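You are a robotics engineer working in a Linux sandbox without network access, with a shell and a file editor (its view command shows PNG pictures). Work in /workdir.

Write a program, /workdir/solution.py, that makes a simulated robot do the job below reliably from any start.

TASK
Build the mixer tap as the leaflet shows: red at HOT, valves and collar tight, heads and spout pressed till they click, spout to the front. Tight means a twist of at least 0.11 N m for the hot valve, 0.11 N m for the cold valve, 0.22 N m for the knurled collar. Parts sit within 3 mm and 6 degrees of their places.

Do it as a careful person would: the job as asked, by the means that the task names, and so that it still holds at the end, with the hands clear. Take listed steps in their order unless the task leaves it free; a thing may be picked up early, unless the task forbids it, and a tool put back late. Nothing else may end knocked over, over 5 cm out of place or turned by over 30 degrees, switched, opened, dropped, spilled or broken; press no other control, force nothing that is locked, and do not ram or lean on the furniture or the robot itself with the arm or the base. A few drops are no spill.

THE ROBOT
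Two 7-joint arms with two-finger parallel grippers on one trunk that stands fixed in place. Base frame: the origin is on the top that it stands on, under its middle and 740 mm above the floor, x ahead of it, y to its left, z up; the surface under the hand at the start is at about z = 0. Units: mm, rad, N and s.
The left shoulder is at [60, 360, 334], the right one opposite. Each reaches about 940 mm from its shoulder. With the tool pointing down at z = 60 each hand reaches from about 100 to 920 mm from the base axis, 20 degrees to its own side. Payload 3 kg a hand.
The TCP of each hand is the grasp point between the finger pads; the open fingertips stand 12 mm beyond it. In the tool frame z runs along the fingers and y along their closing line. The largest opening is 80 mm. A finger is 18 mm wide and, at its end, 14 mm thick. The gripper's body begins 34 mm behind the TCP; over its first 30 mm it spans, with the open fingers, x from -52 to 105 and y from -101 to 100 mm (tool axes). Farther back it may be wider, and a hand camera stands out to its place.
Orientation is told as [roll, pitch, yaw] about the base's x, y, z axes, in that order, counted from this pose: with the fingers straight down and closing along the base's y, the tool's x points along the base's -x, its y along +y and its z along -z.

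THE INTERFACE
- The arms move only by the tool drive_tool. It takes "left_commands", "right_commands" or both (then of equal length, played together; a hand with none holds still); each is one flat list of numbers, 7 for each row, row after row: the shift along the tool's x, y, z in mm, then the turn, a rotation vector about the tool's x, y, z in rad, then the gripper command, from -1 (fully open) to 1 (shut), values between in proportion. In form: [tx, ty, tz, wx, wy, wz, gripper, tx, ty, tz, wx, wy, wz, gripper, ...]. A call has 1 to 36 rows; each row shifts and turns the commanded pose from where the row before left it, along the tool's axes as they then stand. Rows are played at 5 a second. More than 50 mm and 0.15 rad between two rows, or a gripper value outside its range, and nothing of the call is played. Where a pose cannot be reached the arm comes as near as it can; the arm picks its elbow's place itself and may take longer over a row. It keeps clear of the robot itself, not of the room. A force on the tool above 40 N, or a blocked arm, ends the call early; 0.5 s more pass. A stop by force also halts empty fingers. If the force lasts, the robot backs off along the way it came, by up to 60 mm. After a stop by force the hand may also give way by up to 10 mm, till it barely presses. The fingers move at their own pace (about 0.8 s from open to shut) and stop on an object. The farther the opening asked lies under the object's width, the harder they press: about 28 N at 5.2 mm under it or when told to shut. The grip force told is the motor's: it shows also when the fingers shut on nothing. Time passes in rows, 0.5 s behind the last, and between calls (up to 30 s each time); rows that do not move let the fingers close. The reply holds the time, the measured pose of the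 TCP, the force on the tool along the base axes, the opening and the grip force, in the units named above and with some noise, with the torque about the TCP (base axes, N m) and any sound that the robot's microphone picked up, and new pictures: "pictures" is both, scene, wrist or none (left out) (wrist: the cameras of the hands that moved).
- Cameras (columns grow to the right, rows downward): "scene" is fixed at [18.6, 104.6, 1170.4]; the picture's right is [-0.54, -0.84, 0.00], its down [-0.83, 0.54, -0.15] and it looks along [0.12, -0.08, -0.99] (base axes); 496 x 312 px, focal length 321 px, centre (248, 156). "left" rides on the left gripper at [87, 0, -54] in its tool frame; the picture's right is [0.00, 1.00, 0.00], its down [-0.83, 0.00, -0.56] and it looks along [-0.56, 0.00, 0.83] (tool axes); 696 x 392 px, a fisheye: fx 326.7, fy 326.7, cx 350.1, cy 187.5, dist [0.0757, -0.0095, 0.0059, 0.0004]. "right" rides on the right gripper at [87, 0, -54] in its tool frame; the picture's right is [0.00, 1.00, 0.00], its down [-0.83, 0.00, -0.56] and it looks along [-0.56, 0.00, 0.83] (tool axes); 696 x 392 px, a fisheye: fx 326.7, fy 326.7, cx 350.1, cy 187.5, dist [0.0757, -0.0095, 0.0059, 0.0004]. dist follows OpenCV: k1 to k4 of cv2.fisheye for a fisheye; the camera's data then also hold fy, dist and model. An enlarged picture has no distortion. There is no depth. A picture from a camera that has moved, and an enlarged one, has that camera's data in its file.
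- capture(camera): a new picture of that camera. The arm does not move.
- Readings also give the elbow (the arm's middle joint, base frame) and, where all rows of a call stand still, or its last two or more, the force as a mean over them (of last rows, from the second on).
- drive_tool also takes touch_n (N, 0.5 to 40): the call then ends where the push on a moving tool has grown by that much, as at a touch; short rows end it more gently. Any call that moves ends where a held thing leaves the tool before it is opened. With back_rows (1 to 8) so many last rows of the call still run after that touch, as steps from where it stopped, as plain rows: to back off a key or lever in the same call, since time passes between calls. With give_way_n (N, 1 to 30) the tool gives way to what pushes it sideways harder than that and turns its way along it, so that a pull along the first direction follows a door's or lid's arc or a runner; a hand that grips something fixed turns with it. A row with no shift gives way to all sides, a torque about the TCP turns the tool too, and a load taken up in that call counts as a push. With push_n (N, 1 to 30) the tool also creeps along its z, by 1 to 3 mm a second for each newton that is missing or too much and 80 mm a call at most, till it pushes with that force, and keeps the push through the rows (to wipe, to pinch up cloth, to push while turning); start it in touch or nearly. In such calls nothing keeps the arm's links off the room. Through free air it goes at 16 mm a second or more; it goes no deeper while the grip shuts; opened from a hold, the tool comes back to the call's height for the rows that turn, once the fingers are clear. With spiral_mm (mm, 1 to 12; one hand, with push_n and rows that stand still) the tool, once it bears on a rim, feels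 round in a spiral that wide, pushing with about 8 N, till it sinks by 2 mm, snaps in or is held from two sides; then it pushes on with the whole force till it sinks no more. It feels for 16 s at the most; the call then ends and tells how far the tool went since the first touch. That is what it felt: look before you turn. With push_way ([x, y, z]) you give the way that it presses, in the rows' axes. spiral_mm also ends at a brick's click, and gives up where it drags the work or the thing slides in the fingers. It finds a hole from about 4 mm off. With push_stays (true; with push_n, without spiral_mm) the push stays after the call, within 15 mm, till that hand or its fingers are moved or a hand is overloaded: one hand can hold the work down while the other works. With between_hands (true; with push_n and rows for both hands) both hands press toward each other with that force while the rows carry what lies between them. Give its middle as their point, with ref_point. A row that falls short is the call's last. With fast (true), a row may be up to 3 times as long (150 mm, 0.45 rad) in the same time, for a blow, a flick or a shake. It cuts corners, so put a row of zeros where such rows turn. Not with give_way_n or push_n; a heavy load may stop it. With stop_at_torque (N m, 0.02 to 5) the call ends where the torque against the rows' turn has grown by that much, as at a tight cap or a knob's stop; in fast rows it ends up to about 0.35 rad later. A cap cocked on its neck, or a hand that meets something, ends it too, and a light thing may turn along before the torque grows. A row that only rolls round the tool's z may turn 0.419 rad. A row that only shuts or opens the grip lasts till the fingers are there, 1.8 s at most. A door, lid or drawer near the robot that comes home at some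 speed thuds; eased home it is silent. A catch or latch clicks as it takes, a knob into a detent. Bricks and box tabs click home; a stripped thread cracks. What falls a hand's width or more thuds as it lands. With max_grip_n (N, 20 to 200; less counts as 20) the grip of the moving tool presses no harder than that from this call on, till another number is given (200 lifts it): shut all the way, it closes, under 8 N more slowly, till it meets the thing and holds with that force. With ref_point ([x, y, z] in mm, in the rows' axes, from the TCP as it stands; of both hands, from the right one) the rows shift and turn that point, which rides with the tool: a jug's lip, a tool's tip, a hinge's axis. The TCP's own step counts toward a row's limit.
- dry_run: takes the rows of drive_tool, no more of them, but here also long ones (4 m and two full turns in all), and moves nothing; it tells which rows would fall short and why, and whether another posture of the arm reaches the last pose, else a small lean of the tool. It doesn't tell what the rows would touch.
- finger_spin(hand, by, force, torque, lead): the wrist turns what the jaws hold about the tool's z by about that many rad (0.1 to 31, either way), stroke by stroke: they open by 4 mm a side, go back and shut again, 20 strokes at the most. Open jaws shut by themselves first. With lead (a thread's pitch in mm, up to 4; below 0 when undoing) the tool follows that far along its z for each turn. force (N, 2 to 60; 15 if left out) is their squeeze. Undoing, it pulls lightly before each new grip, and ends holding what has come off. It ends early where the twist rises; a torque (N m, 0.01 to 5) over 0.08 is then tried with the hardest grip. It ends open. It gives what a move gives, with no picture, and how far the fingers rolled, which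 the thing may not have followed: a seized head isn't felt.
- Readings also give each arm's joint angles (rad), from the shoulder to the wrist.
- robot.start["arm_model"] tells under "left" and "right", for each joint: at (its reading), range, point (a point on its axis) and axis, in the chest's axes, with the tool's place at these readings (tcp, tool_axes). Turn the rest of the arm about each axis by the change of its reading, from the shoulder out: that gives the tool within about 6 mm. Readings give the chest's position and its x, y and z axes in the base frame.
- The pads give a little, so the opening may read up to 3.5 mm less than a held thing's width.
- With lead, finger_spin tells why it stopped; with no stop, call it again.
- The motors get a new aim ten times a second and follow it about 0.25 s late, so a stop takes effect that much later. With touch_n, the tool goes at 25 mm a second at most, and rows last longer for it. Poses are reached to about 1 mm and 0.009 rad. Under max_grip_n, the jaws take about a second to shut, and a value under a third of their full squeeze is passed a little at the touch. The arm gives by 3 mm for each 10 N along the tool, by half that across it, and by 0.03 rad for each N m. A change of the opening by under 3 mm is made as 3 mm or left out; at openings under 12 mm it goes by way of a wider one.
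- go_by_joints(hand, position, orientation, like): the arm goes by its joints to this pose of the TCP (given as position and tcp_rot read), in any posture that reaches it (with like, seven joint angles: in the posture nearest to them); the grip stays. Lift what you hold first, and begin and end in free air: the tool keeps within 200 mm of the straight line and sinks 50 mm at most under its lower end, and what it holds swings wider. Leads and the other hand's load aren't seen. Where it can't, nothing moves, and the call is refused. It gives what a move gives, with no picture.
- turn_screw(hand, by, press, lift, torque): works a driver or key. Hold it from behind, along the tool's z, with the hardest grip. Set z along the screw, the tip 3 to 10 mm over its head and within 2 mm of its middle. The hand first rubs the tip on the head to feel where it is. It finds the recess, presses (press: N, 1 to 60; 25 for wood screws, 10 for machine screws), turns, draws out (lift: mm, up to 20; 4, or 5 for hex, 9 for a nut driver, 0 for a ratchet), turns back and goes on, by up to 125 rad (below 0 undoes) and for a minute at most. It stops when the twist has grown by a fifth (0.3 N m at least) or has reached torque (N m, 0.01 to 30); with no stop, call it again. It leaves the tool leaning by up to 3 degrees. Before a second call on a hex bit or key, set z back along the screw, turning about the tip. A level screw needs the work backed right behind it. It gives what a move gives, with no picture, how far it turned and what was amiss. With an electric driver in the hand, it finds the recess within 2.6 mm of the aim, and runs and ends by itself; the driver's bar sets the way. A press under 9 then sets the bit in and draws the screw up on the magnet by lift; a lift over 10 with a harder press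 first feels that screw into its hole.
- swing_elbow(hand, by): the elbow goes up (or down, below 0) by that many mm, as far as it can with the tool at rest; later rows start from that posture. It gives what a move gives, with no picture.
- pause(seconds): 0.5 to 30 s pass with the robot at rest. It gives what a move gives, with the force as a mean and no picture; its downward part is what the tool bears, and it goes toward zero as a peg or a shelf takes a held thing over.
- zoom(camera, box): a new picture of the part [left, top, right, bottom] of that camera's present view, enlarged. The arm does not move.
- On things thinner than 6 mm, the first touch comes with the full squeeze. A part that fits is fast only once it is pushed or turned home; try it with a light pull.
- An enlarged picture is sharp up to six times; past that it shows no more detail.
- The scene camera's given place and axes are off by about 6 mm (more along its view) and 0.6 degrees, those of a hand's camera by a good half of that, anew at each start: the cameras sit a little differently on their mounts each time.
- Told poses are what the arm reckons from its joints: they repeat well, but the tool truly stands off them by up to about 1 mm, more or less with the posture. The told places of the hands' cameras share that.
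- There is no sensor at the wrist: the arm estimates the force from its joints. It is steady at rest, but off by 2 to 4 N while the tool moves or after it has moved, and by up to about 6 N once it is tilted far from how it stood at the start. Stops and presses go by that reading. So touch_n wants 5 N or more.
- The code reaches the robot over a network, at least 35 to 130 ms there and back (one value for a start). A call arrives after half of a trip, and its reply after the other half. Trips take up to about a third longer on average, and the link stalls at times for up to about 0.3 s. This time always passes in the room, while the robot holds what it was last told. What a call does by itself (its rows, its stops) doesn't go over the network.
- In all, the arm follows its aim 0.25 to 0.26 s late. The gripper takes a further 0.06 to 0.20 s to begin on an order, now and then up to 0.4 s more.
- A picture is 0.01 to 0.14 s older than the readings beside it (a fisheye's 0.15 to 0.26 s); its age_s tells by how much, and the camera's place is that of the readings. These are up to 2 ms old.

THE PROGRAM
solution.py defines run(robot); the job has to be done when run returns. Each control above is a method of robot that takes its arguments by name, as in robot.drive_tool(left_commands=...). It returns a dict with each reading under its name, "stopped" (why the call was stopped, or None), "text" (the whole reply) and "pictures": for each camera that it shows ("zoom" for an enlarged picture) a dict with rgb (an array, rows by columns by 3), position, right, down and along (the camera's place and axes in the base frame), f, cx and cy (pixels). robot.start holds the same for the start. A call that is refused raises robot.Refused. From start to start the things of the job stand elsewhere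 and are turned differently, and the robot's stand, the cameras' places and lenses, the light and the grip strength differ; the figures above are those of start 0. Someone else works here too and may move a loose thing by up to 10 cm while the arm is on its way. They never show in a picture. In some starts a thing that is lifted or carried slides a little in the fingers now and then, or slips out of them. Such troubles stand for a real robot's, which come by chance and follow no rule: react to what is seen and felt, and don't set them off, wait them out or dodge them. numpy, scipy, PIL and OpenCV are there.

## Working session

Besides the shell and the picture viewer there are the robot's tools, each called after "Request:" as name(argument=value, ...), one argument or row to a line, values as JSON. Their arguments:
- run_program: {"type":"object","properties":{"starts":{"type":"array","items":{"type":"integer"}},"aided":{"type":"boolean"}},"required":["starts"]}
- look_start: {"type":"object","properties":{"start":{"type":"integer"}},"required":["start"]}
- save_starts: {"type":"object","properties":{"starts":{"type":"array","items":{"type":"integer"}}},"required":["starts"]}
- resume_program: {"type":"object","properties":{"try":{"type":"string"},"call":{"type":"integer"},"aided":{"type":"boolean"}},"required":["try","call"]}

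Start 0 reads:
time_s: 0.0
left_position: [655.4, 210.8, 390.2]
left_tcp_rot: [0.004, 0.0, 0.004]
left_contact_force: [0.0, 0.0, 0.0]
left_torque: [0.0, 0.0, 0.0]
left_grip_width: 80.0
left_finger_force: 0.0
left_joint angles: [0.176, 0.169, 0.077, 1.7, -0.016, 1.272, 0.258]
left_elbow: [191.2, 330.1, 632.1]
right_position: [531.1, -388.3, 366.4]
right_tcp_rot: [0.0, 0.0, -0.002]
right_contact_force: [0.0, 0.0, 0.0]
right_torque: [0.0, 0.0, 0.0]
right_grip_width: 80.0
right_finger_force: 0.1
right_joint angles: [-0.07, -0.251, 0.009, 2.258, 0.003, 1.136, -0.061]
right_elbow: [60.8, -358.9, 661.1]
chest position: [0.0, 0.1, 334.0]
chest axes: [[1.0, 0.0004, 0.0], [-0.0004, 1.0, 0.0], [0.0, 0.0, 1.0]]
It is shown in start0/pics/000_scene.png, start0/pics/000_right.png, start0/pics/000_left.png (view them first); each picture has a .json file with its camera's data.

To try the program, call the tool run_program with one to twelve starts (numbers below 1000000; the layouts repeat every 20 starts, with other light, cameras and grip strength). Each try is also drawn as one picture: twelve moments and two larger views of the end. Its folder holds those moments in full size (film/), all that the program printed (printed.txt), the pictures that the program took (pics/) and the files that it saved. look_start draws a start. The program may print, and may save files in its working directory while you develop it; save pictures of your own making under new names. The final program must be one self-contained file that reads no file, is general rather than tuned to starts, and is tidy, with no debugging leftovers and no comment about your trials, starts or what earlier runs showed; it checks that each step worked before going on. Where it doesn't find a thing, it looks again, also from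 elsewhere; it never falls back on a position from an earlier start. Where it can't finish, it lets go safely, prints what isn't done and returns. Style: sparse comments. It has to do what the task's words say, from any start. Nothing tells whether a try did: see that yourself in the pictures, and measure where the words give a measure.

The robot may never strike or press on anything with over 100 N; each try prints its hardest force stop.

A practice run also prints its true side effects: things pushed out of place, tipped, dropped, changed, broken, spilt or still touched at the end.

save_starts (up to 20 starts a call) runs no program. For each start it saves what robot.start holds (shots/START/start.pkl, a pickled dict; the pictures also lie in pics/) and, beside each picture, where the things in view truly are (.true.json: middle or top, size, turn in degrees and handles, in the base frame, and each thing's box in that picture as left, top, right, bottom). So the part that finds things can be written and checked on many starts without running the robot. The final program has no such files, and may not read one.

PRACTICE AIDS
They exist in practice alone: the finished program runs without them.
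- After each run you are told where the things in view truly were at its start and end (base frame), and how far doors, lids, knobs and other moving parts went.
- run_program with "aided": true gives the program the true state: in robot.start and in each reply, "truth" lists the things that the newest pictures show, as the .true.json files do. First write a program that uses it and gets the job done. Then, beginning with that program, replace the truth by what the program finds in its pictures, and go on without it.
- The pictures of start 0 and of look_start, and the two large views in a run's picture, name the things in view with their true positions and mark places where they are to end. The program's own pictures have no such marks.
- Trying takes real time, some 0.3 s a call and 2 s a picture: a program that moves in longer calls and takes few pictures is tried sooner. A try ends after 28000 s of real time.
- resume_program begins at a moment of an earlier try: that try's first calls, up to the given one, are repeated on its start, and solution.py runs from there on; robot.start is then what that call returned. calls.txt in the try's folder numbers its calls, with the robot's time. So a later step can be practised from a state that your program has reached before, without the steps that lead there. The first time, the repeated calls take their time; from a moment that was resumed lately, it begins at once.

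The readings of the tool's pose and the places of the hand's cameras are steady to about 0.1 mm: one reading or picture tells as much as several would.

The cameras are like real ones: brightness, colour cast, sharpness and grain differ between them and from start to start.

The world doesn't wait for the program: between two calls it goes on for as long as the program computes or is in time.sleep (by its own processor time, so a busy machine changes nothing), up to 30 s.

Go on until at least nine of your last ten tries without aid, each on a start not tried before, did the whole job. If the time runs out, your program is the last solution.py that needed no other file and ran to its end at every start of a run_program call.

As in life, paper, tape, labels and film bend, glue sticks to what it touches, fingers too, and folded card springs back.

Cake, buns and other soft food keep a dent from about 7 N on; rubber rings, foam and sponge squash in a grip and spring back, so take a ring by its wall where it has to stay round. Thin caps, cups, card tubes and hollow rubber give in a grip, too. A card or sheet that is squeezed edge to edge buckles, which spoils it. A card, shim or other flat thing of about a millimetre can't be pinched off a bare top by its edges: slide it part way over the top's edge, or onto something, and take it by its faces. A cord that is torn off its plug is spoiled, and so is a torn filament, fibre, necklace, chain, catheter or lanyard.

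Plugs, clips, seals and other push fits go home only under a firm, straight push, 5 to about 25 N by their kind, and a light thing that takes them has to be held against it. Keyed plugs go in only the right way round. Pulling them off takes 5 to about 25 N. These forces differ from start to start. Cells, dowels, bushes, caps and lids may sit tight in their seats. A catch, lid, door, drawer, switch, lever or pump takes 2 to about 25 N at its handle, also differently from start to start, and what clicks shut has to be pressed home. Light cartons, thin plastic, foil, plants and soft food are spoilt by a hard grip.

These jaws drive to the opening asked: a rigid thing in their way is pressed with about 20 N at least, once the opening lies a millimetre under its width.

```bash
cd /workdir; ls -laR . | head -50; cat start0/pics/*.json; nproc; free -g; python3 -V
```

```text
.:
total 16
drwxr-xr-x  4 agent agent 4096 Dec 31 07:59 .
drwxr-xr-x 22 root  root  4096 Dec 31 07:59 ..
drwxr-xr-x  2 agent agent 4096 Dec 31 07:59 pics
drwxr-xr-x  3 agent agent 4096 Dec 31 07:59 start0

./pics:
total 8
drwxr-xr-x 2 agent agent 4096 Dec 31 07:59 .
drwxr-xr-x 4 agent agent 4096 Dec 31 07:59 ..

./start0:
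total 12
drwxr-xr-x 3 agent agent 4096 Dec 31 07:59 .
drwxr-xr-x 4 agent agent 4096 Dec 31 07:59 ..
drwxr-xr-x 2 agent agent 4096 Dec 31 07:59 pics

./start0/pics:
total 912
drwxr-xr-x 2 agent agent   4096 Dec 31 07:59 .
drwxr-xr-x 3 agent agent   4096 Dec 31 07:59 ..
-rw-r--r-- 1 agent agent    268 Jan  1  1970 000_left.json
-rw-r--r-- 1 agent agent 336408 Jan  1  1970 000_left.png
-rw-r--r-- 1 agent agent    270 Jan  1  1970 000_right.json
-rw-r--r-- 1 agent agent 335405 Jan  1  1970 000_right.png
-rw-r--r-- 1 agent agent    195 Jan  1  1970 000_scene.json
-rw-r--r-- 1 agent agent 236540 Jan  1  1970 000_scene.png
{"position": [567.7, 210.7, 443.5], "right": [-0.0031, 1.0, 0.0004], "down": [0.8274, 0.0023, 0.5616], "along": [0.5616, 0.0021, -0.8274], "f": 326.7, "cx": 350.1, "cy": 187.5, "fy": 326.7, "dist": [0.0757, -0.0095, 0.0059, 0.0004], "model": "fisheye", "age_s": 0.235}{"position": [443.9, -388.8, 419.7], "right": [0.0014, 1.0, -0.002], "down": [0.8281, -0.0001, 0.5606], "along": [0.5606, -0.0024, -0.8281], "f": 326.7, "cx": 350.1, "cy": 187.5, "fy": 326.7, "dist": [0.0757, -0.0095, 0.0059, 0.0004], "model": "fisheye", "age_s": 0.225}{"position": [18.6, 104.6, 1170.4], "right": [-0.5417, -0.8406, 0.0], "down": [-0.8313, 0.5357, -0.1478], "along": [0.1242, -0.0801, -0.989], "f": 321.3, "cx": 248.0, "cy": 156.0, "age_s": 0.094}2
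               total        used        free      shared  buff/cache   available
Mem:               3           0           3           0           0           3
Swap:              0           0           0
Python 3.13.15
```

View /workdir/start0/pics/000_scene.png

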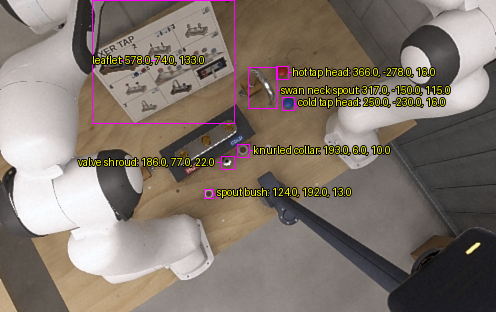

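View /workdir/start0/pics/000_right.png

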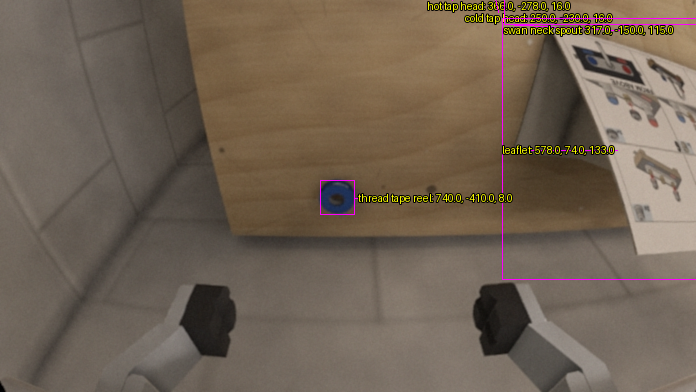

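View /workdir/start0/pics/000_left.png

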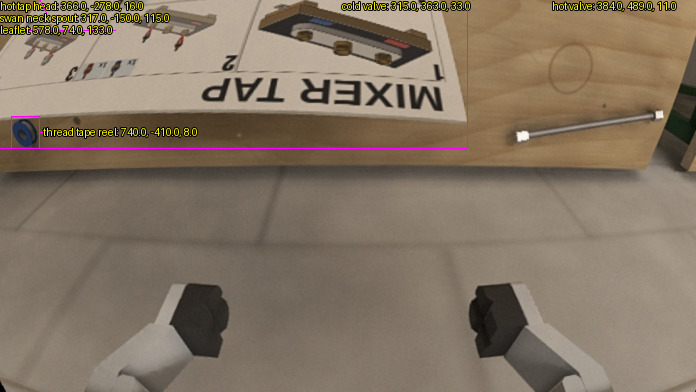

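Request:
save_starts(
  starts=[0,1,2,3,4,5,6,7,8,9,10,11,12,13,14,15,16,17,18,19],
)

```text
shots/0: start.pkl, pics/000_scene.true.json, pics/000_right.true.json, pics/000_left.true.json
shots/1: start.pkl, pics/000_scene.true.json, pics/000_right.true.json, pics/000_left.true.json
shots/2: start.pkl, pics/000_scene.true.json, pics/000_right.true.json, pics/000_left.true.json
shots/3: start.pkl, pics/000_scene.true.json, pics/000_right.true.json, pics/000_left.true.json
shots/4: start.pkl, pics/000_scene.true.json, pics/000_right.true.json, pics/000_left.true.json
shots/5: start.pkl, pics/000_scene.true.json, pics/000_right.true.json, pics/000_left.true.json
shots/6: start.pkl, pics/000_scene.true.json, pics/000_right.true.json, pics/000_left.true.json
shots/7: start.pkl, pics/000_scene.true.json, pics/000_right.true.json, pics/000_left.true.json
shots/8: start.pkl, pics/000_scene.true.json, pics/000_right.true.json, pics/000_left.true.json
shots/9: start.pkl, pics/000_scene.true.json, pics/000_right.true.json, pics/000_left.true.json
shots/10: start.pkl, pics/000_scene.true.json, pics/000_right.true.json, pics/000_left.true.json
shots/11: start.pkl, pics/000_scene.true.json, pics/000_right.true.json, pics/000_left.true.json
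shots/12: start.pkl, pics/000_scene.true.json, pics/000_right.true.json, pics/000_left.true.json
shots/13: start.pkl, pics/000_scene.true.json, pics/000_right.true.json, pics/000_left.true.json
shots/14: start.pkl, pics/000_scene.true.json, pics/000_right.true.json, pics/000_left.true.json
shots/15: start.pkl, pics/000_scene.true.json, pics/000_right.true.json, pics/000_left.true.json
shots/16: start.pkl, pics/000_scene.true.json, pics/000_right.true.json, pics/000_left.true.json
shots/17: start.pkl, pics/000_scene.true.json, pics/000_right.true.json, pics/000_left.true.json
shots/18: start.pkl, pics/000_scene.true.json, pics/000_right.true.json, pics/000_left.true.json
shots/19: start.pkl, pics/000_scene.true.json, pics/000_right.true.json, pics/000_left.true.json
```

```bash
cd /workdir; ls shots/0 shots/0/pics; cat shots/0/pics/*.true.json; python3 -c "
import pickle
d=pickle.load(open('shots/0/start.pkl','rb'))
for k,v in d.items():
    if k=='pictures':
        for c,p in v.items(): print(c,{a:(b.shape if a=='rgb' else b) for a,b in p.items()})
    else: print(k,v)
"
```

```text
shots/0:
pics
start.pkl

shots/0/pics:
000_left.json
000_left.png
000_left.true.json
000_right.json
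000_right.png
000_right.true.json
000_scene.json
000_scene.png
000_scene.true.json
{"time_s": 0.0, "things": [{"name": "valve shroud", "centre": [186.0, 77.0, 22.0], "size": [41.0, 39.0, 43.0], "yaw": -69.0, "tilt": 0, "foot_top_z": [0.0, 43.0]}, {"name": "spout bush", "centre": [124.0, 192.0, 13.0], "size": [31.0, 31.0, 25.0], "yaw": 69.0, "tilt": 0, "foot_top_z": [0.0, 25.0]}, {"name": "hot valve", "centre": [384.0, 489.0, 11.0], "size": [25.0, 22.0, 58.0], "yaw": -19.0, "tilt": 90, "foot_top_z": [0.0, 22.0], "box": [552, -150, 602, -109]}, {"name": "hot tap head", "centre": [366.0, -278.0, 16.0], "size": [42.0, 42.0, 32.0], "yaw": 123.0, "tilt": 0, "foot_top_z": [0.0, 33.0], "box": [-5, -125, 40, -71]}, {"name": "cold valve", "centre": [315.0, 363.0, 33.0], "size": [25.0, 22.0, 58.0], "yaw": -90.0, "tilt": 0, "foot_top_z": [4.0, 62.0], "box": [477, -207, 490, -201]}, {"name": "cold tap head", "centre": [250.0, -230.0, 16.0], "size": [42.0, 42.0, 32.0], "yaw": 176.0, "tilt": 0, "foot_top_z": [0.0, 33.0]}, {"name": "knurled collar", "centre": [193.0, 6.0, 10.0], "size": [44.0, 41.0, 20.0], "yaw": -77.0, "tilt": 0, "foot_top_z": [0.0, 20.0]}, {"name": "swan neck spout", "centre": [317.0, -150.0, 115.0], "size": [28.0, 146.0, 225.0], "yaw": -90.0, "tilt": 2, "foot_top_z": [-1.0, 230.0], "box": [-1, -169, 94, -80]}, {"name": "leaflet", "centre": [578.0, 74.0, 133.0], "size": [420.0, 193.0, 265.0], "yaw": -93.0, "tilt": 0, "foot_top_z": [0.0, 265.0], "box": [-47, -91, 467, 148]}, {"name": "thread tape reel", "centre": [740.0, -410.0, 8.0], "size": [54.0, 54.0, 16.0], "yaw": -90.0, "tilt": 0, "foot_top_z": [0.0, 16.0], "box": [11, 116, 39, 148]}]}{"time_s": 0.0, "things": [{"name": "valve shroud", "centre": [186.0, 77.0, 22.0], "size": [41.0, 39.0, 43.0], "yaw": -69.0, "tilt":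 0, "foot_top_z": [0.0, 43.0]}, {"name": "spout bush", "centre": [124.0, 192.0, 13.0], "size": [31.0, 31.0, 25.0], "yaw": 69.0, "tilt": 0, "foot_top_z": [0.0, 25.0]}, {"name": "hot valve", "centre": [384.0, 489.0, 11.0], "size": [25.0, 22.0, 58.0], "yaw": -19.0, "tilt": 90, "foot_top_z": [0.0, 22.0]}, {"name": "hot tap head", "centre": [366.0, -278.0, 16.0], "size": [42.0, 42.0, 32.0], "yaw": 123.0, "tilt": 0, "foot_top_z": [0.0, 33.0], "box": [427, -100, 477, -53]}, {"name": "cold valve", "centre": [315.0, 363.0, 33.0], "size": [25.0, 22.0, 58.0], "yaw": -90.0, "tilt": 0, "foot_top_z": [4.0, 62.0]}, {"name": "cold tap head", "centre": [250.0, -230.0, 16.0], "size": [42.0, 42.0, 32.0], "yaw": 176.0, "tilt": 0, "foot_top_z": [0.0, 33.0], "box": [465, -194, 531, -138]}, {"name": "knurled collar", "centre": [193.0, 6.0, 10.0], "size": [44.0, 41.0, 20.0], "yaw": -77.0, "tilt": 0, "foot_top_z": [0.0, 20.0]}, {"name": "swan neck spout", "centre": [317.0, -150.0, 115.0], "size": [28.0, 146.0, 225.0], "yaw": -90.0, "tilt": 2, "foot_top_z": [-1.0, 230.0], "box": [504, -190, 736, 24]}, {"name": "leaflet", "centre": [578.0, 74.0, 133.0], "size": [420.0, 193.0, 265.0], "yaw": -93.0, "tilt": 0, "foot_top_z": [0.0, 265.0], "box": [502, 18, 754, 279]}, {"name": "thread tape reel", "centre": [740.0, -410.0, 8.0], "size": [54.0, 54.0, 16.0], "yaw": -90.0, "tilt": 0, "foot_top_z": [0.0, 16.0], "box": [320, 180, 354, 214]}]}{"time_s": 0.0, "things": [{"name": "valve shroud", "centre": [186.0, 77.0, 22.0], "size": [41.0, 39.0, 43.0], "yaw": -69.0, "tilt": 0, "foot_top_z": [0.0, 43.0], "box": [221, 156, 234, 169]}, {"name": "spout bush", "centre": [124.0, 192.0, 13.0], "size": [31.0, 31.0, 25.0], "yaw": 69.0, "tilt": 0, "foot_top_z": [0.0, 25.0], "box": [204, 189, 213, 198]}, {"name": "hot valve",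 "centre": [384.0, 489.0, 11.0], "size": [25.0, 22.0, 58.0], "yaw": -19.0, "tilt": 90, "foot_top_z": [0.0, 22.0]}, {"name": "hot tap head", "centre": [366.0, -278.0, 16.0], "size": [42.0, 42.0, 32.0], "yaw": 123.0, "tilt": 0, "foot_top_z": [0.0, 33.0], "box": [276, 66, 288, 79]}, {"name": "cold valve", "centre": [315.0, 363.0, 33.0], "size": [25.0, 22.0, 58.0], "yaw": -90.0, "tilt": 0, "foot_top_z": [4.0, 62.0]}, {"name": "cold tap head", "centre": [250.0, -230.0, 16.0], "size": [42.0, 42.0, 32.0], "yaw": 176.0, "tilt": 0, "foot_top_z": [0.0, 33.0], "box": [282, 97, 294, 110]}, {"name": "knurled collar", "centre": [193.0, 6.0, 10.0], "size": [44.0, 41.0, 20.0], "yaw": -77.0, "tilt": 0, "foot_top_z": [0.0, 20.0], "box": [237, 144, 249, 157]}, {"name": "swan neck spout", "centre": [317.0, -150.0, 115.0], "size": [28.0, 146.0, 225.0], "yaw": -90.0, "tilt": 2, "foot_top_z": [-1.0, 230.0], "box": [248, 67, 277, 108]}, {"name": "leaflet", "centre": [578.0, 74.0, 133.0], "size": [420.0, 193.0, 265.0], "yaw": -93.0, "tilt": 0, "foot_top_z": [0.0, 265.0], "box": [92, 0, 234, 123]}, {"name": "thread tape reel", "centre": [740.0, -410.0, 8.0], "size": [54.0, 54.0, 16.0], "yaw": -90.0, "tilt": 0, "foot_top_z": [0.0, 16.0]}]}stopped None
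text time_s: 0.0
left_position: [655.4, 210.8, 390.2]
left_tcp_rot: [0.004, 0.0, 0.004]
left_contact_force: [0.0, 0.0, 0.0]
left_torque: [0.0, 0.0, 0.0]
left_grip_width: 80.0
left_finger_force: 0.0
left_joint angles: [0.176, 0.169, 0.077, 1.7, -0.016, 1.272, 0.258]
left_elbow: [191.2, 330.1, 632.1]
right_position: [531.1, -388.3, 366.4]
right_tcp_rot: [0.0, 0.0, -0.002]
right_contact_force: [0.0, 0.0, 0.0]
right_torque: [0.0, 0.0, 0.0]
right_grip_width: 80.0
right_finger_force: 0.1
right_joint angles: [-0.07, -0.251, 0.009, 2.258, 0.003, 1.136, -0.061]
right_elbow: [60.8, -358.9, 661.1]
chest position: [0.0, 0.1, 334.0]
chest axes: [[1.0, 0.0004, 0.0], [-0.0004, 1.0, 0.0], [0.0, 0.0, 1.0]]
time_s 0.0
left_position [655.4, 210.8, 390.2]
left_tcp_rot [0.004, 0.0, 0.004]
left_contact_force [0.0, 0.0, 0.0]
left_torque [0.0, 0.0, 0.0]
left_grip_width 80.0
left_finger_force 0.0
left_joint angles [0.176, 0.169, 0.077, 1.7, -0.016, 1.272, 0.258]
left_elbow [191.2, 330.1, 632.1]
right_position [531.1, -388.3, 366.4]
right_tcp_rot [0.0, 0.0, -0.002]
right_contact_force [0.0, 0.0, 0.0]
right_torque [0.0, 0.0, 0.0]
right_grip_width 80.0
right_finger_force 0.1
right_joint angles [-0.07, -0.251, 0.009, 2.258, 0.003, 1.136, -0.061]
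right_elbow [60.8, -358.9, 661.1]
chest position [0.0, 0.1, 334.0]
chest axes [[1.0, 0.0004, 0.0], [-0.0004, 1.0, 0.0], [0.0, 0.0, 1.0]]
scene {'position': array([  18.6,  104.6, 1170.4]), 'right': array([-0.5417, -0.8406,  0.    ]), 'down': array([-0.8313,  0.5357, -0.1478]), 'along': array([ 0.1242, -0.0801, -0.989 ]), 'f': 321.3, 'cx': 248.0, 'cy': 156.0, 'age_s': 0.094, 'rgb': (312, 496, 3)}
right {'position': array([ 443.9, -388.8,  419.7]), 'right': array([ 0.0014,  1.    , -0.002 ]), 'down': array([ 8.281e-01, -1.000e-04,  5.606e-01]), 'along': array([ 0.5606, -0.0024, -0.8281]), 'f': 326.7, 'cx': 350.1, 'cy': 187.5, 'fy': 326.7, 'dist': array([ 0.0757, -0.0095,  0.0059,  0.0004]), 'model': 'fisheye', 'age_s': 0.225, 'rgb': (392, 696, 3)}
left {'position': array([567.7, 210.7, 443.5]), 'right': array([-3.1e-03,  1.0e+00,  4.0e-04]), 'down': array([0.8274, 0.0023, 0.5616]), 'along': array([ 0.5616,  0.0021, -0.8274]), 'f': 326.7, 'cx': 350.1, 'cy': 187.5, 'fy': 326.7, 'dist': array([ 0.0757, -0.0095,  0.0059,  0.0004]), 'model': 'fisheye', 'age_s': 0.235, 'rgb': (392, 696, 3)}
arm_model {'left': {'at': [0.17663, 0.17017, 0.07592, 1.7003, -0.01641, 1.27165, 0.25866], 'range': [[-2.86234, 2.86234], [-1.72788, 1.72788], [-2.86234, 2.86234], [0.10472, 3.03687], [-2.86234, 2.86234], [-0.57596, 3.12414], [-3.64774, 2.07694]], 'point': [[60.0, 360.0, 0.0], [60.0, 360.0, 0.0], [112.7, 350.6, 311.5], [191.4, 330.2, 297.5], [570.2, 232.4, 263.2], [570.2, 232.4, 263.2], [655.4, 210.4, 156.2]], 'axis': [[0.0, 0.0, -1.0], [0.1757, 0.9844, 0.0], [-0.1667, 0.0298, -0.9856], [0.2488, 0.9685, -0.0128], [-0.9246, 0.2415, 0.2946], [0.2535, 0.9673, 0.0028], [-0.0007, -0.0027, 1.0]], 'slides': [False, False, False, False, False, False, False], 'tcp': [655.5, 210.7, 56.2], 'tool_axes':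 [[-1.0, -0.0024, -0.0007], [-0.0024, 1.0, 0.0027], [0.0007, 0.0027, -1.0]]}, 'right': {'at': [-0.07051, -0.2522, 0.0089, 2.25863, 0.00314, 1.13586, -0.06109], 'range': [[-2.86234, 2.86234], [-1.72788, 1.72788], [-2.86234, 2.86234], [0.10472, 3.03687], [-2.86234, 2.86234], [-0.57596, 3.12414], [-3.64774, 2.07694]], 'point': [[60.0, -360.0, 0.0], [60.0, -360.0, 0.0], [-18.6, -354.4, 306.0], [61.1, -359.3, 326.6], [443.3, -383.2, 239.3], [443.3, -383.2, 239.3], [531.0, -388.7, 132.2]], 'axis': [[0.0, 0.0, 1.0], [0.0705, 0.9975, 0.0], [-0.2489, 0.0176, 0.9684], [0.0619, 0.9981, -0.0022], [0.9047, -0.057, -0.4221], [0.0632, 0.998, 0.0006], [-0.0008, 0.0006, -1.0]], 'slides': [False, False, False, False, False, False, False], 'tcp': [531.0, -388.6, 32.2], 'tool_axes': [[-1.0, 0.0022, 0.0008], [0.0022, 1.0, 0.0006], [-0.0008, 0.0006, -1.0]]}}
```

```bash
cd /workdir; mkdir -p tmp; python3 -c "
import cv2,numpy as np
ims=[cv2.imread(f'shots/{i}/pics/000_scene.png') for i in range(20)]
for k in range(2):
    s=ims[k*10:k*10+10]+[np.zeros_like(ims[0])]*2
    cv2.imwrite(f'tmp/scenes{k}.png',np.vstack([np.hstack(s[r*3:r*3+3]) for r in range(4)]))
"; pip list 2>/dev/null; which gcc g++ cc
```

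```text
which: no gcc in (/usr/local/sbin:/usr/local/bin:/usr/sbin:/usr/bin:/sbin:/bin)
which: no g++ in (/usr/local/sbin:/usr/local/bin:/usr/sbin:/usr/bin:/sbin:/bin)
which: no cc in (/usr/local/sbin:/usr/local/bin:/usr/sbin:/usr/bin:/sbin:/bin)
```

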